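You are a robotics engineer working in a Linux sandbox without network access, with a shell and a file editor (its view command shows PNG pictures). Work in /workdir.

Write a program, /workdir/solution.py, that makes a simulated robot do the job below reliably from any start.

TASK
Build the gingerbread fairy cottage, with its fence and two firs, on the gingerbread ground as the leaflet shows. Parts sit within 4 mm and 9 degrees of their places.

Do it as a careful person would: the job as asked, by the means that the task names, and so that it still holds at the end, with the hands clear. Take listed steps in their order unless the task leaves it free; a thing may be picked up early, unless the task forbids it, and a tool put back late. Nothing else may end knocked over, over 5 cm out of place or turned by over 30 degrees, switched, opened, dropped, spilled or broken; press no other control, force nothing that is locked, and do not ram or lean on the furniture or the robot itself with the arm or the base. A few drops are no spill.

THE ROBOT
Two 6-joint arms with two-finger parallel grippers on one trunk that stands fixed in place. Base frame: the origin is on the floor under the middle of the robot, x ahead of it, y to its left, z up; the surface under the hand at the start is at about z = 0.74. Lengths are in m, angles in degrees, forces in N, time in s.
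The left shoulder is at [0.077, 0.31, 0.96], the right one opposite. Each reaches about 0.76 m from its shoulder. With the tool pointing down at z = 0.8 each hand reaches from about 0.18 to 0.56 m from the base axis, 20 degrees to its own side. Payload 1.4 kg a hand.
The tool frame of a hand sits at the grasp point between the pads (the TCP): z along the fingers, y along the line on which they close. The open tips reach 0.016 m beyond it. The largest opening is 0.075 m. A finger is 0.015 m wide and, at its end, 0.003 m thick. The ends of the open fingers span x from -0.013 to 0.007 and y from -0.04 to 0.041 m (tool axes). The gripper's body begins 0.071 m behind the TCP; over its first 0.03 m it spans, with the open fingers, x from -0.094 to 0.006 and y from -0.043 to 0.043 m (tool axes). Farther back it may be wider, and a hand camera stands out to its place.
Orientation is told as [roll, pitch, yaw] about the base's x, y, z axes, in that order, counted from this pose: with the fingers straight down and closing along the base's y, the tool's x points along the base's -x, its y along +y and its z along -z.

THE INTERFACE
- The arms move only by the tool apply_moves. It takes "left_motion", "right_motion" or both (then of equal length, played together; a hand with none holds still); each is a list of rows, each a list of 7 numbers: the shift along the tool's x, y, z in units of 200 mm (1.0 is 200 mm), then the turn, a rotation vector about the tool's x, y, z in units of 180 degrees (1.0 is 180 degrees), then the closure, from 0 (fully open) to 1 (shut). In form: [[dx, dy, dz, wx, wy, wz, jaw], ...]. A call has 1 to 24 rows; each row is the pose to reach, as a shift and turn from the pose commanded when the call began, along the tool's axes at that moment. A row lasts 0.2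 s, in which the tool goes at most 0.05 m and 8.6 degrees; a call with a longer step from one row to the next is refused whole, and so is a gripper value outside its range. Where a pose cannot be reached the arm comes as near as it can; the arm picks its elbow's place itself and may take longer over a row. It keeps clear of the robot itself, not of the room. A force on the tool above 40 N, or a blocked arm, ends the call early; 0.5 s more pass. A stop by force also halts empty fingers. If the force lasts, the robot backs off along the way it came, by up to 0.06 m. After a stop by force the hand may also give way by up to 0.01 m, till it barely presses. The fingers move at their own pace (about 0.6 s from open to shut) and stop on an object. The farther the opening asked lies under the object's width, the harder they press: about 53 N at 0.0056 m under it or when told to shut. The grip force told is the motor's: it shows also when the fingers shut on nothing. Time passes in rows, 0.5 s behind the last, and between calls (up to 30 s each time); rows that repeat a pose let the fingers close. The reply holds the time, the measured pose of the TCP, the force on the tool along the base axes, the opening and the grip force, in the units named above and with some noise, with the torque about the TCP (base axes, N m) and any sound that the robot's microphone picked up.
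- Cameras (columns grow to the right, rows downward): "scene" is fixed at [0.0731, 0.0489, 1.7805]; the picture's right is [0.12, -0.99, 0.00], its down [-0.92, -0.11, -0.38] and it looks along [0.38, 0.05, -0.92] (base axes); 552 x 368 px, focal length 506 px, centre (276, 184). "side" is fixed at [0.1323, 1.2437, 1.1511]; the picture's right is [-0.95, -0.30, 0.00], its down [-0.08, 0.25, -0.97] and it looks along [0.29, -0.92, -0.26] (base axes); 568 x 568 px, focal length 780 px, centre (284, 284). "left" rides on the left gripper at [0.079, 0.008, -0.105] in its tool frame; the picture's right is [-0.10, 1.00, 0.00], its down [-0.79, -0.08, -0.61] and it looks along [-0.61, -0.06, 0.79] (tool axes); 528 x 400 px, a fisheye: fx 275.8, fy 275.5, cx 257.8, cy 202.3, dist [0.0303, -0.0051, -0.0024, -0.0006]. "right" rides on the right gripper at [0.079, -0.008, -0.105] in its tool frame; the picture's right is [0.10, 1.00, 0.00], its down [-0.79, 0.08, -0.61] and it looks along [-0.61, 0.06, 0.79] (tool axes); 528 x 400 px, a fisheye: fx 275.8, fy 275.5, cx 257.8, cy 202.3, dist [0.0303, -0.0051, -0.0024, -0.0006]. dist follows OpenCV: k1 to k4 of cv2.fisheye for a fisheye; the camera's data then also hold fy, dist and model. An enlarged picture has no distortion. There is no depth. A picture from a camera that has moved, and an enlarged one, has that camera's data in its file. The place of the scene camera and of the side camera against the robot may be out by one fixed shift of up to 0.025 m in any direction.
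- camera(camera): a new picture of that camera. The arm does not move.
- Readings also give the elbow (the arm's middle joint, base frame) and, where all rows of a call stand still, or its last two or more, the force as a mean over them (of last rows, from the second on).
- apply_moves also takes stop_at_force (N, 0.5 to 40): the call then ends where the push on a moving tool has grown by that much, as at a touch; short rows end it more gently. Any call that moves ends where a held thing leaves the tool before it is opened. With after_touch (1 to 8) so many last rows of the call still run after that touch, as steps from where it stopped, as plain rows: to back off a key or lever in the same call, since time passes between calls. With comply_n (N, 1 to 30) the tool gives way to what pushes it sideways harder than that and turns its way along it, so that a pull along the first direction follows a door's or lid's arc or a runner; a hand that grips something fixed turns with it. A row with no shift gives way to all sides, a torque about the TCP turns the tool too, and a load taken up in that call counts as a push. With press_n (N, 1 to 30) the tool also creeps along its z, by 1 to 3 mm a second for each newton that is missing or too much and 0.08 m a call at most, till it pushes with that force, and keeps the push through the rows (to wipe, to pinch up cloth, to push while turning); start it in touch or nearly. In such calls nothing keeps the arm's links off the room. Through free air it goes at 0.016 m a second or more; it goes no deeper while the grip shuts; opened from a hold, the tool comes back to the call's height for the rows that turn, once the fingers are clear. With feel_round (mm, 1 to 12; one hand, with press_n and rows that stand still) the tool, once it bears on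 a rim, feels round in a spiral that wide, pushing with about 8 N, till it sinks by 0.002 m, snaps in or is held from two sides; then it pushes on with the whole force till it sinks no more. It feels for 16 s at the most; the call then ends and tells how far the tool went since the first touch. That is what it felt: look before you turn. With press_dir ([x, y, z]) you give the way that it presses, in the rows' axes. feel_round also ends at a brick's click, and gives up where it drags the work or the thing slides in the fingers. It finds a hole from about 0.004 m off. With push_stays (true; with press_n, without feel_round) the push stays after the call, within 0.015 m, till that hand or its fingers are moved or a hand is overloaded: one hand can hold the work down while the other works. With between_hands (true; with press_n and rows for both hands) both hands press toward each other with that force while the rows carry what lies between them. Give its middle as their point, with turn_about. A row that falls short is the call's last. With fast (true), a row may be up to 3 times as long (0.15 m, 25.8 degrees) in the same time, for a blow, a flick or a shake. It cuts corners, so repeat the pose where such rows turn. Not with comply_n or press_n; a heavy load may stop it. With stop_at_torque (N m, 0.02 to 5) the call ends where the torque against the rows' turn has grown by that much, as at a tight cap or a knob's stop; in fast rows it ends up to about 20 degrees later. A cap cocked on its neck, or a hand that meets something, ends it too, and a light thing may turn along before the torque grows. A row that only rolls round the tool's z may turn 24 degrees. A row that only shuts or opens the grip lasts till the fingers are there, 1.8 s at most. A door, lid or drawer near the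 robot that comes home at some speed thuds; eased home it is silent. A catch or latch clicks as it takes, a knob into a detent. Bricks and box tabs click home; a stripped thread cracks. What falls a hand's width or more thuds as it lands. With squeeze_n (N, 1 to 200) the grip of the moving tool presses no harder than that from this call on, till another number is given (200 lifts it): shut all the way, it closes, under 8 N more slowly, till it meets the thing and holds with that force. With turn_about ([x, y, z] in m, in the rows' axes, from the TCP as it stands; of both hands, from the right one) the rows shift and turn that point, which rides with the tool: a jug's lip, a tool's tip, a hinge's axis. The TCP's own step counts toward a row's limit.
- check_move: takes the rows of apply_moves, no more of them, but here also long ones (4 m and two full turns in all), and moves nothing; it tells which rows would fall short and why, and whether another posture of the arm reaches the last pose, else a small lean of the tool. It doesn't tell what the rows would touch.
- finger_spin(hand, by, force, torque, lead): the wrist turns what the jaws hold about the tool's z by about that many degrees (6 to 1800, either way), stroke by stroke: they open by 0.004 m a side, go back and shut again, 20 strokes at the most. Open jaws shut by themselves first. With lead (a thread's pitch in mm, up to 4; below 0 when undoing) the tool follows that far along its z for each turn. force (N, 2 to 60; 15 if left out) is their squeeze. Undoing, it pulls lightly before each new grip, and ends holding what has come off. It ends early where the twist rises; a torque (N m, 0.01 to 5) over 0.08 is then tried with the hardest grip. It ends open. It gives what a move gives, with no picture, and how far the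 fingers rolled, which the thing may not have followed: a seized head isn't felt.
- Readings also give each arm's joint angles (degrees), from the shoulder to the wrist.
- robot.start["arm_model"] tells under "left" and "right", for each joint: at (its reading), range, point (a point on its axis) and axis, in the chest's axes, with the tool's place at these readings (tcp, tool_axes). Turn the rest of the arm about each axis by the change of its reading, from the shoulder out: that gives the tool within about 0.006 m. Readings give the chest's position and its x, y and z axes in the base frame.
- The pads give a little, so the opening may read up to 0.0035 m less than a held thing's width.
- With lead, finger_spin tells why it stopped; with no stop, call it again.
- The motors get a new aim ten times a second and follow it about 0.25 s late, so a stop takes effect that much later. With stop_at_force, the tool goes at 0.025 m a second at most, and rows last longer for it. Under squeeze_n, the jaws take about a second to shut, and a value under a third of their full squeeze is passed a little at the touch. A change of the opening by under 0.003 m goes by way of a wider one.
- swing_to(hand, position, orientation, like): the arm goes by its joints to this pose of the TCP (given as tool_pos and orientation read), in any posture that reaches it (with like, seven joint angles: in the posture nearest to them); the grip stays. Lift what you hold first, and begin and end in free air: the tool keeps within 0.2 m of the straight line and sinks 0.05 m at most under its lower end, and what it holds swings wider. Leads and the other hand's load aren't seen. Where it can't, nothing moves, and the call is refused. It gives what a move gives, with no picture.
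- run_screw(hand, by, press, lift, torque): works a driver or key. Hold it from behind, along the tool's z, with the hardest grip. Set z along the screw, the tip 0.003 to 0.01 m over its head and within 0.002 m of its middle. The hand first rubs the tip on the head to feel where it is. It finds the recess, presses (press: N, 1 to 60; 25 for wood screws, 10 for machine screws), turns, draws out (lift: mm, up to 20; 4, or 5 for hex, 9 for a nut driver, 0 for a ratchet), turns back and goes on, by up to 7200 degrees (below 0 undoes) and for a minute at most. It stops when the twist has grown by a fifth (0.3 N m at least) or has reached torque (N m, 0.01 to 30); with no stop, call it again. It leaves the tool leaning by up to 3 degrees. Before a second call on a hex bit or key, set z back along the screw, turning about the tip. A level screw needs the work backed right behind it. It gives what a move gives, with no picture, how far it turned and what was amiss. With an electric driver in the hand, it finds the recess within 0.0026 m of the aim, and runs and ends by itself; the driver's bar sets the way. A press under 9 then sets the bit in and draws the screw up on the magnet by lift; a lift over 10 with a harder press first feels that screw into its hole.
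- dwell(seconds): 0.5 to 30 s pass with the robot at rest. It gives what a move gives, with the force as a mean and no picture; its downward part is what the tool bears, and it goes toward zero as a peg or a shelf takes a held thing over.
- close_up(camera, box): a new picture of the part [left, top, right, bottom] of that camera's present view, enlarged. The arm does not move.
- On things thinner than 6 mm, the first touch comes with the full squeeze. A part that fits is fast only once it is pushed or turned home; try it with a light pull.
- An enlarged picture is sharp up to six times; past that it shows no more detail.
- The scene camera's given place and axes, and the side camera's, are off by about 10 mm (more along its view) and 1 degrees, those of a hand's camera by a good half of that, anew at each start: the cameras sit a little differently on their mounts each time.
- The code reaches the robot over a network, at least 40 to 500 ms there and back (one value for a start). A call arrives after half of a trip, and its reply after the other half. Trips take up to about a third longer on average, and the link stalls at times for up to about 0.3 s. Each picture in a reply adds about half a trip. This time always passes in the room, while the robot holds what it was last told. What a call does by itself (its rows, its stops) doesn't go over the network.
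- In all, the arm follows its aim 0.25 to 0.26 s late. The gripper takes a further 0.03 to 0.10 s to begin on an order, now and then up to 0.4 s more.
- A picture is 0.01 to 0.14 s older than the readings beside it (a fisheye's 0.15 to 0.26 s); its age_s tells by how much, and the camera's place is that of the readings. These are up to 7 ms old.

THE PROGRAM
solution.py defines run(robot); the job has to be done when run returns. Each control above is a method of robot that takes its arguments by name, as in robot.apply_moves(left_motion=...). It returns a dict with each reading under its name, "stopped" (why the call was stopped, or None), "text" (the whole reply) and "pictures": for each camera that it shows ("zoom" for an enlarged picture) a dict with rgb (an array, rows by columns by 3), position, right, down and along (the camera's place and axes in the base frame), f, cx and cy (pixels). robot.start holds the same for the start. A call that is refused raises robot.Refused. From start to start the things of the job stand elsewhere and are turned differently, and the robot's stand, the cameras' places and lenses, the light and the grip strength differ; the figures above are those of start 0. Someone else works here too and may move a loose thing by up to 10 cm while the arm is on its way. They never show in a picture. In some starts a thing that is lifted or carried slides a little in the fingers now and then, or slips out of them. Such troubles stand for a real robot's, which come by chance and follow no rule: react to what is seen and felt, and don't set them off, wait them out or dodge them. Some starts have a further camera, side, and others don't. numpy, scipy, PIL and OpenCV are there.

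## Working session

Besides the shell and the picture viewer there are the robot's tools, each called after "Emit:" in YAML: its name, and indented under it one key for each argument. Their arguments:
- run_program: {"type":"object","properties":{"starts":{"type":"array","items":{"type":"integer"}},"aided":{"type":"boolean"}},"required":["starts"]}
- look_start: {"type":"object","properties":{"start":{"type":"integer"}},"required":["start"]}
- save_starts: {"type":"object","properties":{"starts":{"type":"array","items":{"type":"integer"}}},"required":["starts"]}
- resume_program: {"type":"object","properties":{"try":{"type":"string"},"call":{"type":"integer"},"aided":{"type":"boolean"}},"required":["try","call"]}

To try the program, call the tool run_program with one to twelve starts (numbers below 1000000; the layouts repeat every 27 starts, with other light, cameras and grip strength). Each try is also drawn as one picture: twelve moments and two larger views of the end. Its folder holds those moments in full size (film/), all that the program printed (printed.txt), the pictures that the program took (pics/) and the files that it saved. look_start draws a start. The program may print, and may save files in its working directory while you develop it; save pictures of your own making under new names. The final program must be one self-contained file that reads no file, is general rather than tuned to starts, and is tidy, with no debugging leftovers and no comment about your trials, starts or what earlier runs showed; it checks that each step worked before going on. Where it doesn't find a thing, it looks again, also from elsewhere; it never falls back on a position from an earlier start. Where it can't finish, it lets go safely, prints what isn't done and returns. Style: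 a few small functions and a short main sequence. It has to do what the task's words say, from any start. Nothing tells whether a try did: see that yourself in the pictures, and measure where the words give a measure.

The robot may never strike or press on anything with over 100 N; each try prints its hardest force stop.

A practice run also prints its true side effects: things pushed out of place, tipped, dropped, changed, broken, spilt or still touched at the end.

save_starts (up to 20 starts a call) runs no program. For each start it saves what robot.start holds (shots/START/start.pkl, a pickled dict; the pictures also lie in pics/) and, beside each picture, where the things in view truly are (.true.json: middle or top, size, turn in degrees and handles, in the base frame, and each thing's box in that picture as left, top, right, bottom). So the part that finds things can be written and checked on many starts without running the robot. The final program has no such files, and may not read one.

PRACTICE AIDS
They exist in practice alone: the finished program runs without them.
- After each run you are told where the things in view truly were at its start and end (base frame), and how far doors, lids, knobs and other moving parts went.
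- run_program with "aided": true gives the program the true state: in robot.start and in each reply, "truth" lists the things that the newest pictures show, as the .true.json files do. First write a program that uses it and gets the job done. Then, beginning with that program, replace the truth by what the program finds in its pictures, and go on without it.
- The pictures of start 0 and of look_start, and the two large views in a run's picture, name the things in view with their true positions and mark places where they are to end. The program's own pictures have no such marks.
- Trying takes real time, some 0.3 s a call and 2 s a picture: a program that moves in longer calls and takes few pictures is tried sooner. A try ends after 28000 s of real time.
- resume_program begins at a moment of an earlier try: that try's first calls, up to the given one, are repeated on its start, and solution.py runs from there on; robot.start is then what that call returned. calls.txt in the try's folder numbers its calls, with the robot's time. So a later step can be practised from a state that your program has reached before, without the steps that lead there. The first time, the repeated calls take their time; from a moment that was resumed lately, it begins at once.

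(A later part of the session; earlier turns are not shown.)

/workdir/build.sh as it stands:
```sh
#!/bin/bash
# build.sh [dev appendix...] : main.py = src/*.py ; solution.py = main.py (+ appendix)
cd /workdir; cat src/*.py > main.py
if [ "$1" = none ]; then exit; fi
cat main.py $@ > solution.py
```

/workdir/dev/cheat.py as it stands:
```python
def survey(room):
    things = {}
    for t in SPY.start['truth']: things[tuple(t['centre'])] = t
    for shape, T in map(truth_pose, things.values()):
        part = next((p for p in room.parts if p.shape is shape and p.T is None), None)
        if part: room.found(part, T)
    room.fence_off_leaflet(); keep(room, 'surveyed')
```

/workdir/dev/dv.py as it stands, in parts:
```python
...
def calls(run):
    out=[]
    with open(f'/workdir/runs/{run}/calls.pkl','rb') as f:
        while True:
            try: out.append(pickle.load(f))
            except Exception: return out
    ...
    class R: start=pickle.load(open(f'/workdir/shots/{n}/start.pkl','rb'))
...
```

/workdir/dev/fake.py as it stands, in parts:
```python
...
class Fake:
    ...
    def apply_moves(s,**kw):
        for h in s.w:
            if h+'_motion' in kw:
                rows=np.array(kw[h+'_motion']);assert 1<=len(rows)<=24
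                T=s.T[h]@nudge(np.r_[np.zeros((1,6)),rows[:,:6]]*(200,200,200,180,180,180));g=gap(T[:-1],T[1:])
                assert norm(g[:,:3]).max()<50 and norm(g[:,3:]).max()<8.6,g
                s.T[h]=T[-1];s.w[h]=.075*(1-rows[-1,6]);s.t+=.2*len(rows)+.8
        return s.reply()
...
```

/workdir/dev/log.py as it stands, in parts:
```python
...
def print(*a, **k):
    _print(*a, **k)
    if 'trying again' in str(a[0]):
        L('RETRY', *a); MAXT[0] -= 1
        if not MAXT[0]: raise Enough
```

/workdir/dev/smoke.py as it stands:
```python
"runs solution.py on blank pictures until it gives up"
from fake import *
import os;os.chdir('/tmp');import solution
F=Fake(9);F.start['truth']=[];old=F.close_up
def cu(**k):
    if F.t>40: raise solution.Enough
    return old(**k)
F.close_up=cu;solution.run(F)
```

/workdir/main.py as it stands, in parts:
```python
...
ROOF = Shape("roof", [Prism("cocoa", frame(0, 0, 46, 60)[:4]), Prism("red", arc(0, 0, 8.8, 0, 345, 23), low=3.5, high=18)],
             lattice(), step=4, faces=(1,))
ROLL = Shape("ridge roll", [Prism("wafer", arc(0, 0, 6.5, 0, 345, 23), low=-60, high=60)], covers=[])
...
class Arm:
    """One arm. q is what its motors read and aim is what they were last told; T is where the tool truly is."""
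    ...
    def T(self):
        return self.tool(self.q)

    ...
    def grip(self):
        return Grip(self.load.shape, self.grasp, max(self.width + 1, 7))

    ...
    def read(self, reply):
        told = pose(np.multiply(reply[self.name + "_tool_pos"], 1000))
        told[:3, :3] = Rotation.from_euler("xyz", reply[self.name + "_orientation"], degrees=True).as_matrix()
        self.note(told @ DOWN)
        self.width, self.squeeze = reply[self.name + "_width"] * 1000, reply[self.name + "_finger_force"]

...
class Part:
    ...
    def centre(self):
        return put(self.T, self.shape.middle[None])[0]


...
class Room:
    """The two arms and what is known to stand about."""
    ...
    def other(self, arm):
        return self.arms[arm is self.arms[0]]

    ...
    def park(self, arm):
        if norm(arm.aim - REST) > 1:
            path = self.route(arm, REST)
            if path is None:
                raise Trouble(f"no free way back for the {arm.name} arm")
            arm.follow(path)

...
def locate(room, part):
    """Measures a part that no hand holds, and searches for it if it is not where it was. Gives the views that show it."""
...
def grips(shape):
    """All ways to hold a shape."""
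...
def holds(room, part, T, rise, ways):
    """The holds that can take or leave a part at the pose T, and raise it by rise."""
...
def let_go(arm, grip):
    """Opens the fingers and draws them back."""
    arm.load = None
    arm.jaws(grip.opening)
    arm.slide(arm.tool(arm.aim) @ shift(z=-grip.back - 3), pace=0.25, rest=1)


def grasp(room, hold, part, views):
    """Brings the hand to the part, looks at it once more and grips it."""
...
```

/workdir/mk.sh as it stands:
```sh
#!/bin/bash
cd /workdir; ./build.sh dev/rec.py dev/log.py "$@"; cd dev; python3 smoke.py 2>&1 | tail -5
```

Emit:
run_program:
  starts: [9,8]
  aided: true

```text
start 9: the program ran to its end; ended at 497 s after 236 calls; force stops 0; side effects: none; picture: runs/018_start9/film.png
truly, at the start (base frame, m): gingerbread ground middle [0.359, -0.022, 0.751], turned 11.0 degrees; doorway gable middle [0.487, 0.331, 0.811], turned -87.0 degrees; window gable middle [0.536, 0.333, 0.811], turned -87.0 degrees; cottage door middle [0.34, -0.245, 0.775], turned -98.0 degrees; cottage fence middle [0.327, -0.342, 0.771], turned -98.0 degrees; cottage wall middle [0.382, 0.326, 0.776], turned -87.0 degrees; forked fir half middle [0.389, -0.262, 0.788], turned -98.0 degrees; pointed fir half middle [0.438, -0.269, 0.792], turned -98.0 degrees; cottage wall middle [0.432, 0.328, 0.776], turned -87.0 degrees; forked fir half middle [0.375, -0.365, 0.788], turned -98.0 degrees; pointed fir half middle [0.424, -0.372, 0.792], turned -98.0 degrees; cottage roof middle [0.227, 0.378, 0.76], turned -111.0 degrees; cottage roof middle [0.232, 0.226, 0.76], turned 39.0 degrees; wafer ridge roll middle [0.529, -0.337, 0.746], turned -19.0 degrees; marble roof board middle [0.241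, 0.284, 0.744], turned -89.0 degrees; marble wafer board middle [0.248, -0.28, 0.748], turned -90.0 degrees
truly, at the end (base frame, m): gingerbread ground middle [0.359, -0.022, 0.751], turned 11.0 degrees; doorway gable middle [0.49, 0.331, 0.811], turned -87.0 degrees; window gable middle [0.537, 0.333, 0.811], turned -87.0 degrees; cottage door middle [0.34, -0.246, 0.775], turned -97.0 degrees; cottage fence middle [0.327, -0.342, 0.771], turned -97.0 degrees; cottage wall middle [0.381, 0.326, 0.776], turned -87.0 degrees; forked fir half middle [0.383, -0.261, 0.788], turned -98.0 degrees; pointed fir half middle [0.437, -0.269, 0.792], turned -97.0 degrees; cottage wall middle [0.432, 0.328, 0.776], turned -87.0 degrees; forked fir half middle [0.373, -0.365, 0.788], turned -98.0 degrees; pointed fir half middle [0.423, -0.371, 0.792], turned -97.0 degrees; cottage roof middle [0.227, 0.378, 0.76], turned -111.0 degrees; cottage roof middle [0.232, 0.226, 0.76], turned 39.0 degrees; wafer ridge roll middle [0.529, -0.337, 0.746], turned -19.0 degrees; moss brownie middle [0.288, -0.53, 0.758], turned -90.0 degrees; marble brownie board middle [0.348, -0.53, 0.744], turned -90.0 degrees
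fenc r 7.6 ramp |6.4: 6.8/0(6s) 6.8/0 =5.9 |6: 7.1/0(5s) 7.1/0 =6.0 |5.6: 6.7/0(5s) 6.7/0 =6.0 |5.2: 6.0/0(10s) 6.0/0 =6.1
door r 6.1 step |6.6: 6.7/4(2s) 6.7/4 =6.1 |6.2: 6.5/6(2s) 6.5/6 =6.0 |5.8: 6.3/7(2s) 6.3/8 =6.1 |5.4: 6.3/8(2s) 6.3/8 =6.1
fork r 7.0 ramp |6.4: 6.5/0(6s) 6.5/0 =5.6
wall l 6.8 slow |6.5: 6.0/22(3s) 6.0/22 =6.5 |6.1: 7.4/0(3s) 7.4/0 =6.5 |6.1: 6.5/0(4s) 6.5/0 =5.7
fork r 7.4 shut |5: 6.4/8(3s) 6.4/7 =6.4 |5: 4.7/7(3s) 4.7/7 =4.5
poin r 6.7 ramp |6.4: 8.0/0(5s) 8.0/0 =6.7 |6: 6.8/0(5s) 6.8/0 =5.8 |5.6: 5.9/1(5s) 5.9/1 =5.9 |5.2: 6.0/0(5s) 6.0/0 =5.9
wall l 6.6 step |6.6: 7.9/0(2s) 7.9/0 =6.3 |6.2: 6.6/0(2s) 6.6/0 =5.8
poin r 6.7 ramp |6.4: 6.7/0(5s) 6.7/0 =5.5
door l 6.9 slow |6.5: 7.2/0(3s) 7.2/0 =7.0 |6.1: 5.6/21(3s) 5.6/22 =6.3 |6.1: 5.3/20(4s) 5.3/20 =9.7
end t=497 calls=236 cpu=50 built=0

start 8: the program ran to its end; ended at 508 s after 228 calls; force stops 0; side effects: none; picture: runs/018_start8/film.png
truly, at the start (base frame, m): gingerbread ground middle [0.476, 0.065, 0.751], turned -93.0 degrees; doorway gable middle [0.515, 0.381, 0.811], turned -100.0 degrees; window gable middle [0.564, 0.373, 0.811], turned -100.0 degrees; cottage door middle [0.476, -0.213, 0.775], turned -100.0 degrees; cottage fence middle [0.46, -0.308, 0.771], turned -100.0 degrees; cottage wall middle [0.412, 0.399, 0.776], turned -100.0 degrees; forked fir half middle [0.524, -0.231, 0.788], turned -100.0 degrees; pointed fir half middle [0.573, -0.239, 0.792], turned -100.0 degrees; cottage wall middle [0.461, 0.391, 0.776], turned -100.0 degrees; forked fir half middle [0.506, -0.333, 0.788], turned -100.0 degrees; pointed fir half middle [0.555, -0.342, 0.792], turned -100.0 degrees; cottage roof middle [0.284, 0.369, 0.76], turned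 -155.0 degrees; cottage roof middle [0.255, 0.217, 0.76], turned -176.0 degrees; wafer ridge roll middle [0.289, -0.143, 0.761], turned -78.0 degrees; moss brownie middle [0.338, -0.48, 0.758], turned -90.0 degrees; marble roof board middle [0.284, 0.331, 0.744], turned -91.0 degrees
truly, at the end (base frame, m): gingerbread ground middle [0.476, 0.065, 0.751], turned -93.0 degrees; doorway gable middle [0.524, 0.38, 0.809], turned -100.0 degrees; window gable middle [0.567, 0.372, 0.811], turned -100.0 degrees; cottage door middle [0.476, -0.212, 0.775], turned -100.0 degrees; cottage fence middle [0.459, -0.308, 0.771], turned -100.0 degrees; cottage wall middle [0.41, 0.4, 0.776], turned -99.0 degrees; forked fir half middle [0.525, -0.231, 0.788], turned -99.0 degrees; pointed fir half middle [0.574, -0.239, 0.792], turned -100.0 degrees; cottage wall middle [0.459, 0.391, 0.776], turned -100.0 degrees; forked fir half middle [0.506, -0.333, 0.788], turned -100.0 degrees; pointed fir half middle [0.556, -0.342, 0.792], turned -100.0 degrees; cottage roof middle [0.284, 0.369, 0.76], turned -155.0 degrees; cottage roof middle [0.255, 0.217, 0.76], turned -176.0 degrees; wafer ridge roll middle [0.289, -0.143, 0.761], turned -78.0 degrees; moss brownie middle [0.338, -0.48, 0.758], turned -90.0 degrees; marble roof board middle [0.284, 0.331, 0.744], turned -91.0 degrees
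wall l 6.9 ramp |6.4: 7.1/3(5s) 7.1/2 =6.8 |6: 6.6/0(5s) 6.6/0 =5.4
fenc r 6.6 slow |6.5: 7.8/0(4s) 7.8/0 =6.6 |6.1: 7.8/0(4s) 7.8/0 =6.5 |6.1: 6.5/0(4s) 6.5/0 =5.5
wall l 6.8 shut |5: 6.3/8(3s) 6.3/8 =6.6 |5: 5.9/8(3s) 5.9/8 =6.3 |7: 5.4/9(3s) 5.4/8 =5.9
door r 6.8 ramp |6.4: 8.2/0(5s) 8.2/0 =6.8 |6: 6.2/0(6s) 6.2/0 =5.6
fork r 7.1 step |6.6: 6.9/3(2s) 6.9/3 =7.1 |6.2: 6.5/5(2s) 6.5/5 =7.1 |5.8: 6.8/7(2s) 6.8/7 =7.1 |5.4: 6.5/8(2s) 6.5/8 =7.1
door l 6.6 ramp |6.4: 7.1/2(5s) 7.1/2 =6.6 |6: 7.0/0(10s) 7.0/0 =5.7
fork r 7.0 slow |6.5: 6.4/0(4s) 6.4/0 =5.6
poin r 6.5 shut |5: 5.2/6(3s) 5.2/6 =5.5
poin r 6.9 ramp |6.4: 8.0/0(5s) 8.0/0 =6.9 |6: 8.0/0(5s) 8.0/0 =6.9 |5.6: 6.5/0!(5s) 6.5/0 =5.3
end t=508 calls=228 cpu=49 built=0
```

```bash
cd /workdir/dev; cat > t38.py <<'E'
from dv import *
import collections
K=collections.Counter();free=collections.defaultdict(list)
for run in('018_start8','018_start9','017_start8','017_start9','011_start8','011_start0','014_start8'):
    C=calls(run);last={}
    for i,(n,kw,d) in enumerate(C):
        for k in d:
            if not k.startswith(('left_','right_','chest')) : K[k[:90]]+=1
        if n!='apply_moves': continue
        h='left' if 'left_motion' in kw else 'right';j=[round(75*(1-r[6]),1) for r in kw[h+'_motion']]
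        if h in last and j[0]==j[-1]!=last[h] and d[h+'_finger_force']<.5 and 8<j[0]<74: free[(round(last[h]),j[0])].append(round(d[h+'_width']*1e3-j[0],1))
        last[h]=j[-1]
print(K)
for k,v in sorted(free.items()):
    if len(v)>3: print(k,len(v),'%.2f %.2f'%(np.mean(v),np.std(v)),min(v),max(v))
E
python3 t38.py
```

```text
Counter({'stopped': 1648, 'text': 1648, 'truth': 1648, 'pictures': 1648, 't': 1173, "left joints allow a turn about the tool's z of": 710, "right joints allow a turn about the tool's z of": 434, '1.03 times; it has an f, cx and cy of its own': 16, '1.63 times; it has an f, cx and cy of its own': 14, '1.70 times; it has an f, cx and cy of its own': 12, '1.71 times; it has an f, cx and cy of its own': 12, '1.72 times; it has an f, cx and cy of its own': 10, '1.69 times; it has an f, cx and cy of its own': 10, '1.68 times; it has an f, cx and cy of its own': 10, '1.53 times; it has an f, cx and cy of its own': 9, '1.42 times; it has an f, cx and cy of its own': 8, '1.89 times; it has an f, cx and cy of its own': 8, '1.62 times; it has an f, cx and cy of its own': 8, 'arm_model': 7, '1.82 times; it has an f, cx and cy of its own': 7, '1.84 times; it has an f, cx and cy of its own': 7, '1.04 times; it has an f, cx and cy of its own': 7, '1.65 times; it has an f, cx and cy of its own': 6, '1.39 times; it has an f, cx and cy of its own': 6, '1.52 times; it has an f, cx and cy of its own': 6, '1.90 times; it has an f, cx and cy of its own': 6, '1.83 times; it has an f, cx and cy of its own': 6, '1.81 times; it has an f, cx and cy of its own': 6, '1.45 times; it has an f, cx and cy of its own': 6, 'stopped in row 1 (left hand)': 6, '1.30 times; it has an f, cx and cy of its own': 5, '1.50 times; it has an f, cx and cy of its own': 5, '1.49 times; it has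 an f, cx and cy of its own': 5, '1.66 times; it has an f, cx and cy of its own': 5, '1.85 times; it has an f, cx and cy of its own': 5, '1.92 times; it has an f, cx and cy of its own': 5, '1.23 times; it has an f, cx and cy of its own': 5, '1.67 times; it has an f, cx and cy of its own': 5, '1.74 times; it has an f, cx and cy of its own': 5, '0.93 times; it has an f, cx and cy of its own': 5, '1.64 times; it has an f, cx and cy of its own': 5, 'taken': 4, '1.38 times; it has an f, cx and cy of its own': 4, '1.48 times; it has an f, cx and cy of its own': 4, '1.56 times; it has an f, cx and cy of its own': 4, '2.07 times; it has an f, cx and cy of its own': 4, '2.18 times; it has an f, cx and cy of its own': 4, '1.61 times; it has an f, cx and cy of its own': 4, '1.34 times; it has an f, cx and cy of its own': 4, '1.87 times; it has an f, cx and cy of its own': 4, '1.32 times; it has an f, cx and cy of its own': 4, '1.51 times; it has an f, cx and cy of its own': 4, '1.95 times; it has an f, cx and cy of its own': 4, '1.40 times; it has an f, cx and cy of its own': 4, '1.06 times; it has an f, cx and cy of its own': 4, '1.05 times; it has an f, cx and cy of its own': 4, '1.57 times; it has an f, cx and cy of its own': 3, '1.54 times; it has an f, cx and cy of its own': 3, '1.58 times; it has an f, cx and cy of its own': 3, '1.76 times; it has an f, cx and cy of its own': 3, '2.04 times; it has an f, cx and cy of its own': 3, '2.33 times; it has an f, cx and cy of its own': 3, '2.71 times; it has an f, cx and cy of its own': 3, '1.43 times; it has an f, cx and cy of its own': 3, '2.57 times; it has an f, cx and cy of its own': 3, '2.97 times; it has an f, cx and cy of its own': 3, '1.86 times; it has an f, cx and cy of its own': 3, '1.47 times; it has an f, cx and cy of its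 own': 3, '1.46 times; it has an f, cx and cy of its own': 3, '1.26 times; it has an f, cx and cy of its own': 3, '2.13 times; it has an f, cx and cy of its own': 3, '1.59 times; it has an f, cx and cy of its own': 3, 'stopped (left hand)': 3, '1.79 times; it has an f, cx and cy of its own': 3, '0.94 times; it has an f, cx and cy of its own': 3, '1.14 times; it has an f, cx and cy of its own': 3, '1.75 times; it has an f, cx and cy of its own': 3, '1.96 times; it has an f, cx and cy of its own': 3, '1.01 times; it has an f, cx and cy of its own': 3, '2.11 times; it has an f, cx and cy of its own': 2, '2.06 times; it has an f, cx and cy of its own': 2, '1.73 times; it has an f, cx and cy of its own': 2, '1.22 times; it has an f, cx and cy of its own': 2, '1.18 times; it has an f, cx and cy of its own': 2, '2.36 times; it has an f, cx and cy of its own': 2, '1.94 times; it has an f, cx and cy of its own': 2, '2.67 times; it has an f, cx and cy of its own': 2, '2.28 times; it has an f, cx and cy of its own': 2, '2.38 times; it has an f, cx and cy of its own': 2, '1.24 times; it has an f, cx and cy of its own': 2, '1.77 times; it has an f, cx and cy of its own': 2, '2.10 times; it has an f, cx and cy of its own': 2, '1.55 times; it has an f, cx and cy of its own': 2, '1.36 times; it has an f, cx and cy of its own': 2, '1.33 times; it has an f, cx and cy of its own': 2, '1.02 times; it has an f, cx and cy of its own': 2, '1.93 times; it has an f, cx and cy of its own': 2, '1.80 times; it has an f, cx and cy of its own': 2, '2.00 times; it has an f, cx and cy of its own': 2, 'stopped in row 1 (right hand)': 2, '1.78 times; it has an f, cx and cy of its own': 2, '1.25 times; it has an f, cx and cy of its own': 2, '1.16 times; it has an f, cx and cy of its own': 2, '1.44 times;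 it has an f, cx and cy of its own': 2, '2.20 times; it has an f, cx and cy of its own': 2, '2.52 times; it has an f, cx and cy of its own': 1, '3.27 times; it has an f, cx and cy of its own': 1, '2.74 times; it has an f, cx and cy of its own': 1, '2.72 times; it has an f, cx and cy of its own': 1, '2.48 times; it has an f, cx and cy of its own': 1, '2.50 times; it has an f, cx and cy of its own': 1, '2.02 times; it has an f, cx and cy of its own': 1, 'stopped in row 20 (right hand)': 1, '1.91 times; it has an f, cx and cy of its own': 1, '2.75 times; it has an f, cx and cy of its own': 1, '3.49 times; it has an f, cx and cy of its own': 1, '2.94 times; it has an f, cx and cy of its own': 1, '2.95 times; it has an f, cx and cy of its own': 1, '1.88 times; it has an f, cx and cy of its own': 1, '2.09 times; it has an f, cx and cy of its own': 1, '2.41 times; it has an f, cx and cy of its own': 1, '2.27 times; it has an f, cx and cy of its own': 1, '1.41 times; it has an f, cx and cy of its own': 1, '1.31 times; it has an f, cx and cy of its own': 1, '2.53 times; it has an f, cx and cy of its own': 1, '2.77 times; it has an f, cx and cy of its own': 1, '2.76 times; it has an f, cx and cy of its own': 1, '2.15 times; it has an f, cx and cy of its own': 1, '2.96 times; it has an f, cx and cy of its own': 1, '3.78 times; it has an f, cx and cy of its own': 1, '1.19 times; it has an f, cx and cy of its own': 1, '0.97 times; it has an f, cx and cy of its own': 1, '0.96 times; it has an f, cx and cy of its own': 1, '2.08 times; it has an f, cx and cy of its own': 1, '2.16 times; it has an f, cx and cy of its own': 1, '1.12 times; it has an f, cx and cy of its own': 1, '2.24 times; it has an f, cx and cy of its own': 1, '2.17 times; it has an f, cx and cy of its own': 1, '2.46 times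; it has an f, cx and cy of its own': 1, '2.55 times; it has an f, cx and cy of its own': 1, '3.16 times; it has an f, cx and cy of its own': 1, '3.25 times; it has an f, cx and cy of its own': 1, '2.51 times; it has an f, cx and cy of its own': 1, '2.19 times; it has an f, cx and cy of its own': 1, '1.97 times; it has an f, cx and cy of its own': 1, '1.60 times; it has an f, cx and cy of its own': 1, '3.96 times; it has an f, cx and cy of its own': 1, '2.87 times; it has an f, cx and cy of its own': 1, '2.79 times; it has an f, cx and cy of its own': 1, '2.61 times; it has an f, cx and cy of its own': 1, '2.83 times; it has an f, cx and cy of its own': 1, '1.27 times; it has an f, cx and cy of its own': 1, '1.09 times; it has an f, cx and cy of its own': 1, '1.37 times; it has an f, cx and cy of its own': 1, '1.28 times; it has an f, cx and cy of its own': 1, '2.58 times; it has an f, cx and cy of its own': 1, '1.20 times; it has an f, cx and cy of its own': 1, '1.99 times; it has an f, cx and cy of its own': 1, '1.10 times; it has an f, cx and cy of its own': 1, '2.01 times; it has an f, cx and cy of its own': 1, '2.49 times; it has an f, cx and cy of its own': 1, '1.08 times; it has an f, cx and cy of its own': 1, '2.22 times; it has an f, cx and cy of its own': 1, '2.21 times; it has an f, cx and cy of its own': 1, '2.14 times; it has an f, cx and cy of its own': 1, '2.32 times; it has an f, cx and cy of its own': 1, '2.31 times; it has an f, cx and cy of its own': 1, '2.78 times; it has an f, cx and cy of its own': 1, '3.14 times; it has an f, cx and cy of its own': 1, '4.01 times; it has an f, cx and cy of its own': 1, 'stopped in row 3 (right hand)': 1})
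(0, 19.0) 6 0.27 0.30 -0.1 0.7
(4, 15.0) 4 0.40 0.19 0.1 0.6
(5, 19.0) 11 0.14 0.29 -0.4 0.6
(6, 15.0) 14 0.06 0.26 -0.3 0.6
(6, 19.0) 32 -0.12 0.36 -0.7 0.8
(19, 8.2) 9 0.22 0.51 -0.7 0.9
(19, 10.5) 19 -0.13 0.29 -0.6 0.3
(75, 19.0) 10 1.35 4.27 -0.7 14.1
(75, 22.0) 6 -0.12 0.35 -0.5 0.5
```

```bash
cd /workdir; cat > dev/exp6.py <<'E'
def raw(arm, openings, dz=0, **k):
    rows = [[0, 0, dz / 200, 0, 0, 0] + [1 - o / 75] for o in openings]
    if dz: rows[-1][2] = 0
    r = arm.robot.apply_moves(**{arm.name + '_motion': rows}, **k); arm.opening = openings[-1]; arm.read(r)
    if r['stopped']: arm.aim = arm.q
    return bool(r['stopped'])
METHODS = dict(A=lambda a, o: raw(a, [19] * 2) | raw(a, [o] * 4), B=lambda a, o: raw(a, [19] * 2) | raw(a, [o + 3.3] * 2) | raw(a, [o] * 4),
               C=lambda a, o: raw(a, [19] * 2) | raw(a, [o] * 4, dz=0.5), D=lambda a, o: raw(a, [13] * 2) | raw(a, [o]) | raw(a, [o] * 2))
def assemble(room):
    Arm.clasp = lambda arm, w: setattr(arm, 'squeeze', 5) or setattr(arm, 'width', 7)
    k = int(room.ground.T[0, 3] > 420) * 2
    for part in sorted(room.parts, key=lambda p: p.centre[0]):
        if part.shape in (ROOF, ROLL): continue
        try:
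            views = locate(room, part)
            hs = holds(room, part, part.T, 5, [g for g in grips(part.shape) if g.width == 7])
            if not hs: continue
            hold = min(hs, key=lambda h: h.cost + h.grip.cost); arm = hold.arm
            room.park(room.other(arm)); grasp(room, hold, part, views); k += 1
            out = f'{part.shape.name[:4]} {arm.name[0]}'; o = 5.7
            for n in range(12):
                name = 'ABCD'[(k + n) % 4]; stop = METHODS[name](arm, o); out += f" {name}{arm.width * 10:.0f}/{arm.squeeze:.0f}{'!' * stop}"
                if arm.squeeze < 2.5:
                    o -= 1.1; out += ' |'
                    if o < 3: break
            print(out); let_go(arm, hold.grip)
        except Trouble as e: print(part.shape.name, e)
E
./mk.sh dev/cheat.py dev/exp6.py
```

```text
end t=42 calls=16 cpu=5 built=0
```

Emit:
run_program:
  starts: [9,11]
  aided: true

```text
start 9: the program ran to its end; ended at 640 s after 374 calls; force stops 0; side effects: hut front broken; picture: runs/019_start9/film.png
truly, at the start (base frame, m): gingerbread ground middle [0.359, -0.022, 0.751], turned 11.0 degrees; doorway gable middle [0.487, 0.331, 0.811], turned -87.0 degrees; window gable middle [0.536, 0.333, 0.811], turned -87.0 degrees; cottage door middle [0.34, -0.245, 0.775], turned -98.0 degrees; cottage fence middle [0.327, -0.342, 0.771], turned -98.0 degrees; cottage wall middle [0.382, 0.326, 0.776], turned -87.0 degrees; forked fir half middle [0.389, -0.262, 0.788], turned -98.0 degrees; pointed fir half middle [0.438, -0.269, 0.792], turned -98.0 degrees; cottage wall middle [0.432, 0.328, 0.776], turned -87.0 degrees; forked fir half middle [0.375, -0.365, 0.788], turned -98.0 degrees; pointed fir half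 middle [0.424, -0.372, 0.792], turned -98.0 degrees; cottage roof middle [0.227, 0.378, 0.76], turned -111.0 degrees; cottage roof middle [0.232, 0.226, 0.76], turned 39.0 degrees; wafer ridge roll middle [0.529, -0.337, 0.746], turned -19.0 degrees; marble roof board middle [0.241, 0.284, 0.744], turned -89.0 degrees; marble wafer board middle [0.248, -0.28, 0.748], turned -90.0 degrees
truly, at the end (base frame, m): gingerbread ground middle [0.359, -0.022, 0.751], turned 11.0 degrees; doorway gable middle [0.506, 0.332, 0.806], turned -87.0 degrees; window gable middle [0.539, 0.333, 0.811], turned -87.0 degrees; cottage door middle [0.34, -0.245, 0.775], turned -97.0 degrees; cottage fence middle [0.326, -0.341, 0.771], turned -97.0 degrees; cottage wall middle [0.382, 0.326, 0.776], turned -87.0 degrees; forked fir half middle [0.386, -0.262, 0.788], turned -97.0 degrees; pointed fir half middle [0.438, -0.268, 0.792], turned -98.0 degrees; cottage wall middle [0.431, 0.328, 0.776], turned -87.0 degrees; forked fir half middle [0.372, -0.365, 0.788], turned -97.0 degrees; pointed fir half middle [0.423, -0.372, 0.792], turned -98.0 degrees; cottage roof middle [0.227, 0.378, 0.76], turned -111.0 degrees; cottage roof middle [0.232, 0.226, 0.76], turned 39.0 degrees; wafer ridge roll middle [0.529, -0.337, 0.746], turned -19.0 degrees; moss brownie middle [0.288, -0.53, 0.758], turned -90.0 degrees; marble brownie board middle [0.348, -0.53, 0.744], turned -90.0 degrees
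fenc r B65/7 C66/8 D66/8 A64/8 B59/0 | C50/5 D52/5 A49/5 B52/4 C54/4 D49/5 A53/5
door r C65/0! | D52/4 A51/0! | B46/6! C40/7 D43/7 A39/7 B43/0! |
fork r D68/7 A66/8 B65/0 | C53/5 D54/4 A55/4 B54/0 | C49/10 D48/8 A49/8 B41/5! C42/0 |
wall l A65/6 B61/0! | C53/4 D50/3 A54/0 | B43/6! C41/9 D40/6 A39/8 B43/0 |
fork r B66/9 C63/8 D68/8 A68/8 B57/0 | C51/8 D53/6 A49/0 | B49/7 C46/7 D46/7 A47/8
poin r C66/8 D65/8 A65/8 B67/5 C64/6 D66/8 A66/7 B60/0 | C57/7 D53/0! | A47/10 B39/54
wall l D65/8 A64/9 B58/1! | C48/4 D53/0 | A46/8 B42/5! C41/9 D38/7 A42/7 B43/0! |
poin r A67/7 B65/10 C67/8 D68/7 A68/8 B70/8 C60/0! | D53/8 A56/5 B57/7 C48/1 | D49/7
door l B67/7 C63/7 D65/8 A66/8 B66/6 C65/7 D64/8 A67/8 B65/0! | C50/0 | D44/0! |
end t=640 calls=374 cpu=47 built=0

start 11: the program ran to its end; ended at 587 s after 369 calls; force stops 0; side effects: hut fence broken; hut wall broken; hut fir tip broken; picture: runs/019_start11/film.png
truly, at the start (base frame, m): gingerbread ground middle [0.402, 0.006, 0.751], turned -91.0 degrees; doorway gable middle [0.424, 0.318, 0.811], turned -87.0 degrees; window gable middle [0.474, 0.321, 0.811], turned -87.0 degrees; cottage door middle [0.346, -0.229, 0.775], turned -91.0 degrees; cottage fence middle [0.344, -0.326, 0.771], turned -91.0 degrees; cottage wall middle [0.32, 0.312, 0.776], turned -87.0 degrees; forked fir half middle [0.396, -0.24, 0.788], turned -91.0 degrees; pointed fir half middle [0.446, -0.241, 0.792], turned -91.0 degrees; cottage wall middle [0.37, 0.315, 0.776], turned -87.0 degrees; forked fir half middle [0.394, -0.344, 0.788], turned -91.0 degrees; pointed fir half middle [0.444, -0.345, 0.792], turned -91.0 degrees; cottage roof middle [0.219, 0.42, 0.76], turned -1.0 degrees; cottage roof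 middle [0.216, 0.27, 0.76], turned -1.0 degrees; wafer ridge roll middle [0.665, -0.317, 0.746], turned -179.0 degrees; marble wafer board middle [0.248, -0.28, 0.748], turned -90.0 degrees; fir drying rack middle [0.395, -0.292, 0.749], turned -91.0 degrees
truly, at the end (base frame, m): gingerbread ground middle [0.402, 0.006, 0.751], turned -91.0 degrees; doorway gable middle [0.438, 0.319, 0.808], turned -87.0 degrees; window gable middle [0.493, 0.322, 0.806], turned -87.0 degrees; cottage door middle [0.345, -0.228, 0.775], turned -91.0 degrees; cottage fence middle [0.344, -0.326, 0.771], turned -91.0 degrees; cottage wall middle [0.32, 0.312, 0.776], turned -87.0 degrees; forked fir half middle [0.395, -0.24, 0.788], turned -91.0 degrees; pointed fir half middle [0.43, -0.239, 0.789], turned -91.0 degrees; cottage wall middle [0.364, 0.315, 0.776], turned -87.0 degrees; forked fir half middle [0.408, -0.344, 0.785], turned -91.0 degrees; pointed fir half middle [0.443, -0.345, 0.792], turned -90.0 degrees; cottage roof middle [0.219, 0.42, 0.76], turned -1.0 degrees; cottage roof middle [0.216, 0.27, 0.76], turned -1.0 degrees; wafer ridge roll middle [0.665, -0.317, 0.746], turned -179.0 degrees; moss brownie middle [0.288, -0.53, 0.758], turned -90.0 degrees; marble brownie board middle [0.348, -0.53, 0.744], turned -90.0 degrees
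wall l B53/0! | C52/4 D51/5 A50/6 B49/6 C49/6 D51/6 A48/6 B50/7 C51/6 D51/6 A49/6
fenc r C67/7 D62/8 A63/9 B61/0! | C50/6 D54/0 | A48/9 B36/8! C42/0 |
door r D63/0 | A54/6 B49/0 | C43/7! D42/10 A42/9 B41/6 C179/0 |
wall l A55/0! | B43/3 C48/0 | D40/6 A38/6 B37/6 C39/3 D42/1 |
fork r B67/8 C66/8 D63/8 A65/8 B61/0! | C52/7 D53/0! | A43/6! B153/7 C39/8 D43/7 A39/8
fork r C60/0 | D50/6 A51/6 B49/6 C49/5 D52/6 A49/5 B51/3 C52/5 D51/5 A51/4 B54/3
door l D59/0! | A52/4 B51/5 C51/6 D49/5 A53/6 B51/5 C51/6 D50/6 A50/6 B51/5 C52/6
poin r A62/0 | B49/7 C49/6 D47/5 A49/6 B53/0 | C46/12 D49/8 A38/7! B42/5 C38/5 D38/2 |
poin r B62/0! | C44/1! | D40/8 A40/6! B42/4 C39/0 |
wind l C62/0! | D49/2! | A43/8! B42/2 |
end t=587 calls=369 cpu=49 built=0
```

```bash
cd /workdir/dev; cat > t39.py <<'E'
from dv import *
import collections
for run in('019_start9','019_start11'):
    C=calls(run);last={};R=collections.defaultdict(list);t0=0
    for i,(n,kw,d) in enumerate(C):
        if n=='apply_moves':
            h='left' if 'left_motion' in kw else 'right';j=[round(75*(1-r[6]),1) for r in kw[h+'_motion']]
            if C[i-1][0]=='apply_moves' and j[0]<6 and last.get(h,0)>6.5:
                key='B' if last[h]<10 else 'D' if last[h]<15 else 'C' if kw[h+'_motion'][0][2] else 'A'
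                if not d['stopped']: R[key,d[h+'_finger_force']<2.5].append(round(d['t']-t0,1))
            last[h]=j[-1]
        t0=d.get('t',t0)
    for k in sorted(R): print(k,' '.join(f'{x}x{n}' for x,n in sorted(collections.Counter(R[k]).items())))
E
python3 t39.py
```

```text
('A', False) 1.5x1 1.7x9 1.8x9 1.9x3
('A', True) 1.5x1 2.0x1
('B', False) 1.5x5 1.6x2 1.7x2 1.8x1 2.0x1
('B', True) 2.0x1 2.1x3 2.2x1 2.3x1
('C', False) 1.5x1 1.7x13 1.8x3 1.9x1 2.5x1
('C', True) 1.5x1 1.7x1 1.9x1
('D', False) 0.9x2 1.0x2 1.1x7 1.2x7 1.4x2 1.8x2
('D', True) 1.2x1
('A', False) 1.4x1 1.5x4 1.6x7 1.7x2 1.8x2 1.9x1
('A', True) 2.2x1
('B', False) 1.3x7 1.4x1 1.5x1 1.6x2 1.8x5
('B', True) 1.3x1 1.8x1 2.4x1
('C', False) 1.5x9 1.6x5 1.7x2 1.8x1
('C', True) 1.5x1 1.7x1 1.8x1 2.2x1 6.1x1
('D', False) 0.8x1 0.9x6 1.0x8 1.2x1 1.7x1
('D', True) 0.8x1 1.7x1 5.5x1
```

```bash
cd /workdir; cat > dev/exp7.py <<'E'
def _run(robot):
    global ROOM
    ROOM = Room(robot)
    def go(o, n=1, **k):
        t = SPY.t; r = robot.apply_moves(left_motion=[[0] * 6 + [1 - o / 75]] * n, **k); return r['t'] - t, r['left_width'] * 1e3 - o
    go(20)
    for step in 1.5, 2.7, 3.3, 3.8, 4.5, 6, 8, 13.3, 20:
        out = []
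        for _ in range(20): go(30); go(5.7 + step); out.append(go(5.7))
        t, w = np.transpose(out); print(step, *[f'{x * 10:.0f}' for x in sorted(t)], f'| {w.mean():.2f} {w.std():.2f} {w.min():.1f} {w.max():.1f}')
    for q in 2, 5, 7.9, 12:
        out = []
        for _ in range(3): go(19, squeeze_n=200); t, w = go(0, squeeze_n=q); out.append(f"{t:.1f}s {w:.1f}/{SPY.last['left_finger_force']:.0f}")
        print('q', q, out)
    for q in 3, 7.9, 12:
        out = []
        for _ in range(6): go(19, squeeze_n=200); t, w = go(6.1, squeeze_n=q); out.append(f"{t:.1f}s {w:.1f}")
        print('q 6.1', q, out)
E
./build.sh dev/rec.py dev/log.py dev/exp7.py
```

```text
(no output)
```

Emit:
run_program:
  starts: [11]
  aided: true

```text
start 11: the program ran to its end; ended at 618 s after 601 calls; force stops 0; side effects: none; picture: runs/020_start11/film.png
truly, at the start (base frame, m): gingerbread ground middle [0.402, 0.006, 0.751], turned -91.0 degrees; doorway gable middle [0.424, 0.318, 0.811], turned -87.0 degrees; window gable middle [0.474, 0.321, 0.811], turned -87.0 degrees; cottage door middle [0.346, -0.229, 0.775], turned -91.0 degrees; cottage fence middle [0.344, -0.326, 0.771], turned -91.0 degrees; cottage wall middle [0.32, 0.312, 0.776], turned -87.0 degrees; forked fir half middle [0.396, -0.24, 0.788], turned -91.0 degrees; pointed fir half middle [0.446, -0.241, 0.792], turned -91.0 degrees; cottage wall middle [0.37, 0.315, 0.776], turned -87.0 degrees; forked fir half middle [0.394, -0.344, 0.788], turned -91.0 degrees; pointed fir half middle [0.444, -0.345, 0.792], turned -91.0 degrees; cottage roof middle [0.219, 0.42, 0.76], turned -1.0 degrees; cottage roof middle [0.216, 0.27, 0.76], turned -1.0 degrees; wafer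 ridge roll middle [0.665, -0.317, 0.746], turned -179.0 degrees; marble wafer board middle [0.248, -0.28, 0.748], turned -90.0 degrees; fir drying rack middle [0.395, -0.292, 0.749], turned -91.0 degrees
truly, at the end (base frame, m): gingerbread ground middle [0.402, 0.006, 0.751], turned -91.0 degrees; doorway gable middle [0.424, 0.318, 0.811], turned -87.0 degrees; window gable middle [0.474, 0.321, 0.811], turned -87.0 degrees; cottage door middle [0.346, -0.229, 0.775], turned -91.0 degrees; cottage fence middle [0.344, -0.326, 0.771], turned -91.0 degrees; cottage wall middle [0.32, 0.312, 0.776], turned -87.0 degrees; forked fir half middle [0.396, -0.24, 0.788], turned -91.0 degrees; pointed fir half middle [0.446, -0.241, 0.792], turned -91.0 degrees; cottage wall middle [0.37, 0.315, 0.776], turned -87.0 degrees; forked fir half middle [0.394, -0.344, 0.788], turned -91.0 degrees; pointed fir half middle [0.444, -0.345, 0.792], turned -91.0 degrees; cottage roof middle [0.219, 0.42, 0.76], turned -1.0 degrees; cottage roof middle [0.216, 0.27, 0.76], turned -1.0 degrees; wafer ridge roll middle [0.665, -0.317, 0.746], turned -179.0 degrees; marble wafer board middle [0.248, -0.28, 0.748], turned -90.0 degrees; fir drying rack middle [0.395, -0.292, 0.749], turned -91.0 degrees
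1.5 7 7 7 7 7 7 8 8 8 8 8 8 8 12 12 12 12 13 13 13 | 0.71 0.69 -0.7 1.7
2.7 7 10 10 10 12 12 12 12 12 12 12 12 12 12 12 13 13 13 13 14 | 0.01 0.64 -1.2 1.6
3.3 10 10 11 11 12 12 12 12 12 12 12 12 12 12 13 13 13 13 13 14 | -0.06 0.45 -1.1 0.6
3.8 10 10 10 10 10 11 12 12 12 12 12 12 12 12 12 12 12 13 13 13 | 0.24 0.53 -0.8 1.0
4.5 8 8 9 9 10 10 10 10 10 10 11 11 11 11 12 12 12 12 12 13 | -0.18 0.48 -0.9 1.1
6 7 8 8 8 8 9 9 9 9 9 9 9 10 10 10 10 10 10 11 11 | -0.14 0.57 -1.3 0.8
8 7 8 8 8 8 8 8 9 9 9 9 9 10 10 10 10 10 10 10 10 | 0.09 0.62 -1.0 1.3
13.3 7 9 9 9 9 9 9 9 9 10 10 10 10 10 10 10 10 10 11 12 | -0.21 0.45 -0.9 0.7
20 9 9 9 9 9 9 9 9 9 10 10 10 10 10 10 10 10 10 10 12 | -0.21 0.34 -0.9 0.4
q 2 ['1.6s 0.0/0', '1.6s 0.0/0', '1.6s 0.0/0']
q 5 ['1.5s 0.0/0', '1.5s 0.1/0', '1.5s 0.0/0']
q 7.9 ['2.0s 0.2/12', '1.6s 0.1/0', '1.6s 0.0/0']
q 12 ['1.5s 0.2/34', '1.6s 0.0/33', '1.6s 0.0/0']
q 6.1 3 ['1.9s 0.8', '1.8s 0.2', '1.8s 0.7', '1.8s -0.2', '1.9s -0.1', '1.9s -0.1']
q 6.1 7.9 ['1.9s -0.1', '1.9s -0.2', '2.6s 0.7', '1.9s -0.7', '2.0s -0.7', '2.0s -0.7']
q 6.1 12 ['1.8s -1.2', '1.4s 2.2', '2.0s 0.5', '1.7s -0.8', '1.9s 0.2', '1.8s 0.8']
end t=618 calls=601 cpu=3 built=0
```

```bash
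cd /workdir; python3 - <<'E'
s=open('dev/exp6.py').read()
i=s.index('METHODS');j=s.index('def assemble')
s=s[:i]+'''METHODS = dict(E=lambda a, o: raw(a, [26]) | raw(a, [o]) | raw(a, [o] * 2), G=lambda a, o: raw(a, [38]) | raw(a, [o]) | raw(a, [o] * 2),
               H=lambda a, o: raw(a, [26]) | raw(a, [o + 0.5]) | raw(a, [o + 0.5] * 2))
'''+s[j:]
i=s.index('            for n in range(12)');j=s.index('            print(out)')
s=s[:i]+'''            if k % 3 == 0:
                for n in range(3):
                    raw(arm, [19], squeeze_n=200); stop = raw(arm, [0] * 8, squeeze_n=2 + k // 3 % 2 * 5); out += f" Q{2 + k // 3 % 2 * 5}:{arm.width * 10:.0f}/{arm.squeeze:.0f}{'!' * stop}"
                raw(arm, [19], squeeze_n=200)
            else:
              for n in range(18):
                name = 'EGH'[(k + n) % 3]; stop = METHODS[name](arm, o); out += f" {name}{arm.squeeze:.0f}{'!' * stop}"
                if arm.squeeze < 1.5 or stop:
                    o -= 1.3; out += f'({arm.width:.1f}) |'
                    if o < 4: break
'''+s[j:]
open('dev/exp8.py','w').write(s)
E
./mk.sh dev/cheat.py dev/exp8.py
```

```text
end t=42 calls=16 cpu=5 built=0
```

Emit:
run_program:
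  starts: [11,8]
  aided: true

```text
start 11: the program ran to its end; ended at 470 s after 305 calls; force stops 0; side effects: none; picture: runs/021_start11/film.png
truly, at the start (base frame, m): gingerbread ground middle [0.402, 0.006, 0.751], turned -91.0 degrees; doorway gable middle [0.424, 0.318, 0.811], turned -87.0 degrees; window gable middle [0.474, 0.321, 0.811], turned -87.0 degrees; cottage door middle [0.346, -0.229, 0.775], turned -91.0 degrees; cottage fence middle [0.344, -0.326, 0.771], turned -91.0 degrees; cottage wall middle [0.32, 0.312, 0.776], turned -87.0 degrees; forked fir half middle [0.396, -0.24, 0.788], turned -91.0 degrees; pointed fir half middle [0.446, -0.241, 0.792], turned -91.0 degrees; cottage wall middle [0.37, 0.315, 0.776], turned -87.0 degrees; forked fir half middle [0.394, -0.344, 0.788], turned -91.0 degrees; pointed fir half middle [0.444, -0.345, 0.792], turned -91.0 degrees; cottage roof middle [0.219, 0.42, 0.76], turned -1.0 degrees; cottage roof middle [0.216, 0.27, 0.76], turned -1.0 degrees; wafer ridge roll middle [0.665, -0.317, 0.746], turned -179.0 degrees; marble wafer board middle [0.248, -0.28, 0.748], turned -90.0 degrees; fir drying rack middle [0.395, -0.292, 0.749], turned -91.0 degrees
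truly, at the end (base frame, m): gingerbread ground middle [0.402, 0.006, 0.751], turned -91.0 degrees; doorway gable middle [0.44, 0.319, 0.808], turned -86.0 degrees; window gable middle [0.491, 0.322, 0.807], turned -86.0 degrees; cottage door middle [0.346, -0.228, 0.775], turned -91.0 degrees; cottage fence middle [0.342, -0.325, 0.771], turned -92.0 degrees; cottage wall middle [0.32, 0.312, 0.776], turned -87.0 degrees; forked fir half middle [0.396, -0.24, 0.788], turned -92.0 degrees; pointed fir half middle [0.446, -0.241, 0.792], turned -92.0 degrees; cottage wall middle [0.369, 0.315, 0.776], turned -87.0 degrees; forked fir half middle [0.391, -0.344, 0.788], turned -91.0 degrees; pointed fir half middle [0.441, -0.345, 0.792], turned -91.0 degrees; cottage roof middle [0.219, 0.42, 0.76], turned -1.0 degrees; cottage roof middle [0.216, 0.27, 0.76], turned -1.0 degrees; wafer ridge roll middle [0.665, -0.317, 0.746], turned -179.0 degrees; moss brownie middle [0.288, -0.53, 0.758], turned -90.0 degrees; marble brownie board middle [0.348, -0.53, 0.744], turned -90.0 degrees
wall l G0!(6.3) | H5 E5 G5 H5 E4 G5 H4 E5 G4 H5 E5 G5 H5 E5 G5 H5 E5
fenc r H0(5.9) | E7 G7 H0(5.5) |
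door r Q7:54/9 Q7:56/5 Q7:49/10
wall l G0!(6.4) | H4 E5 G5 H6 E6 G6 H6 E6 G6 H6 E6 G6 H6 E6 G6 H6 E6
fork r H0(6.5) | E1!(4.6) |
fork r Q2:53/6 Q2:55/6 Q2:53/6
door l G0!(6.4) | H4 E4!(4.8) |
poin r H0(6.9) | E10 G0!(5.0) |
poin r Q7:53/7 Q7:51/8 Q7:53/8
wind l G8 H0(6.8) | E0(4.6) |
end t=470 calls=305 cpu=50 built=0

start 8: the program ran to its end; ended at 484 s after 243 calls; force stops 0; side effects: none; picture: runs/021_start8/film.png
truly, at the start (base frame, m): gingerbread ground middle [0.476, 0.065, 0.751], turned -93.0 degrees; doorway gable middle [0.515, 0.381, 0.811], turned -100.0 degrees; window gable middle [0.564, 0.373, 0.811], turned -100.0 degrees; cottage door middle [0.476, -0.213, 0.775], turned -100.0 degrees; cottage fence middle [0.46, -0.308, 0.771], turned -100.0 degrees; cottage wall middle [0.412, 0.399, 0.776], turned -100.0 degrees; forked fir half middle [0.524, -0.231, 0.788], turned -100.0 degrees; pointed fir half middle [0.573, -0.239, 0.792], turned -100.0 degrees; cottage wall middle [0.461, 0.391, 0.776], turned -100.0 degrees; forked fir half middle [0.506, -0.333, 0.788], turned -100.0 degrees; pointed fir half middle [0.555, -0.342, 0.792], turned -100.0 degrees; cottage roof middle [0.284, 0.369, 0.76], turned -155.0 degrees; cottage roof middle [0.255, 0.217, 0.76], turned -176.0 degrees; wafer ridge roll middle [0.289, -0.143, 0.761], turned -78.0 degrees; moss brownie middle [0.338, -0.48, 0.758], turned -90.0 degrees; marble roof board middle [0.284, 0.331, 0.744], turned -91.0 degrees
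truly, at the end (base frame, m): gingerbread ground middle [0.476, 0.065, 0.751], turned -93.0 degrees; doorway gable middle [0.529, 0.379, 0.808], turned -100.0 degrees; window gable middle [0.579, 0.37, 0.807], turned -100.0 degrees; cottage door middle [0.474, -0.212, 0.775], turned -100.0 degrees; cottage fence middle [0.458, -0.308, 0.771], turned -100.0 degrees; cottage wall middle [0.411, 0.399, 0.776], turned -100.0 degrees; forked fir half middle [0.522, -0.23, 0.788], turned -100.0 degrees; pointed fir half middle [0.573, -0.239, 0.792], turned -100.0 degrees; cottage wall middle [0.46, 0.391, 0.776], turned -100.0 degrees; forked fir half middle [0.505, -0.333, 0.788], turned -100.0 degrees; pointed fir half middle [0.554, -0.342, 0.792], turned -100.0 degrees; cottage roof middle [0.284, 0.369, 0.76], turned -155.0 degrees; cottage roof middle [0.255, 0.217, 0.76], turned -176.0 degrees; wafer ridge roll middle [0.289, -0.143, 0.761], turned -78.0 degrees; moss brownie middle [0.338, -0.48, 0.758], turned -90.0 degrees; marble roof board middle [0.284, 0.331, 0.744], turned -91.0 degrees
wall l Q7:47/8 Q7:46/8 Q7:38/8
fenc r G8 H0(6.4) | E4!(4.7) |
wall l H5 E7 G8 H0(6.1) | E4!(5.0) |
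door r Q2:55/6 Q2:49/6 Q2:51/6
fork r G0!(6.2) | H5 E3 G4 H0(5.7) |
door l H6 E7 G9 H0(6.7) | E11 G4!(5.0) |
fork r Q7:54/7 Q7:55/8 Q7:55/8
poin r G0(6.3) | H5 E1!(4.7) |
wind l H5 E8 G8 H0(6.4) | E4!(4.8) |
poin r Q2:55/6 Q2:56/2 Q2:50/6
end t=484 calls=243 cpu=50 built=0
```

```bash
cd /workdir/dev; cat > t40.py <<'E'
from dv import *
for run in('012_start8','013_start8','018_start8','021_start8','021_start11'):
    C=calls(run);t0=0;s=''
    for i,(n,kw,d) in enumerate(C):
        if n=='apply_moves' and kw.get('squeeze_n',200)<20:
            h='left' if 'left_motion' in kw else 'right'
            if kw[h+'_motion'][-1][6]==1 and d[h+'_width']<.01: s+=f" {len(kw[h+'_motion'])}r{d['t']-t0:.1f}s:{d[h+'_width']*1e3:.1f}/{d[h+'_finger_force']:.0f}"
        t0=d.get('t',t0)
    print(run,s)
E
python3 t40.py
```

```text
012_start8  1r2.1s:6.7/5 14r3.6s:6.7/6 4r1.6s:6.7/5 14r3.7s:6.7/6 4r1.6s:6.7/6 14r4.2s:5.3/11 4r1.7s:5.7/7 14r3.6s:5.6/10 4r1.6s:5.7/7 14r4.2s:5.1/16 4r1.7s:5.7/7 4r1.6s:5.8/8 4r1.7s:5.3/8 1r2.5s:5.9/8 14r3.6s:5.9/8 4r1.7s:5.9/8 14r3.7s:5.9/8 4r1.6s:5.9/8 14r4.1s:5.9/8 4r1.6s:5.9/8 14r3.6s:5.8/11 4r1.7s:6.0/6 14r4.1s:6.0/16 4r1.6s:5.8/7 4r1.7s:6.2/8 4r1.6s:6.1/8 1r2.9s:5.9/5 14r3.6s:6.0/6 4r1.7s:6.0/6 14r3.7s:6.0/6 4r1.7s:6.0/7 14r4.2s:6.0/6 4r1.6s:6.0/6 14r3.6s:5.9/10 4r1.7s:5.8/6 14r4.1s:5.3/15 4r1.6s:5.8/8 4r1.6s:6.0/8 4r1.7s:5.8/8
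013_start8  1r1.9s:5.6/55 1r1.5s:4.1/7 20r4.9s:4.1/7 1r2.7s:3.4/23 20r4.9s:3.4/23 1r2.5s:3.0/56 20r4.8s:3.3/8 1r2.6s:2.6/57 20r4.8s:3.2/9 1r3.0s:3.3/6 20r4.8s:2.8/15 1r2.5s:6.1/6 1r1.1s:6.1/6 20r4.8s:6.1/6 1r2.8s:5.9/5 20r4.8s:5.9/4 1r3.1s:5.6/6 20r4.8s:5.6/6 1r3.0s:5.1/6 20r4.9s:5.1/11 1r3.2s:4.6/6 20r4.8s:4.2/16
018_start8  3r3.2s:6.3/8 3r2.8s:5.9/8 3r3.4s:5.4/9 3r3.4s:5.2/6
021_start8  8r3.3s:4.7/8 8r3.2s:4.6/8 8r3.8s:3.8/8 8r3.2s:5.5/6 8r3.4s:4.9/6 8r3.8s:5.1/6 8r3.3s:5.4/7 8r3.3s:5.5/8 8r3.2s:5.5/8 8r3.8s:5.5/6 8r3.2s:5.6/2 8r3.2s:5.0/6
021_start11  8r2.9s:5.4/9 8r3.0s:5.6/5 8r3.2s:4.9/10 8r2.9s:5.3/6 8r2.9s:5.5/6 8r3.0s:5.3/6 8r3.0s:5.3/7 8r3.0s:5.1/8 8r2.9s:5.3/8
```

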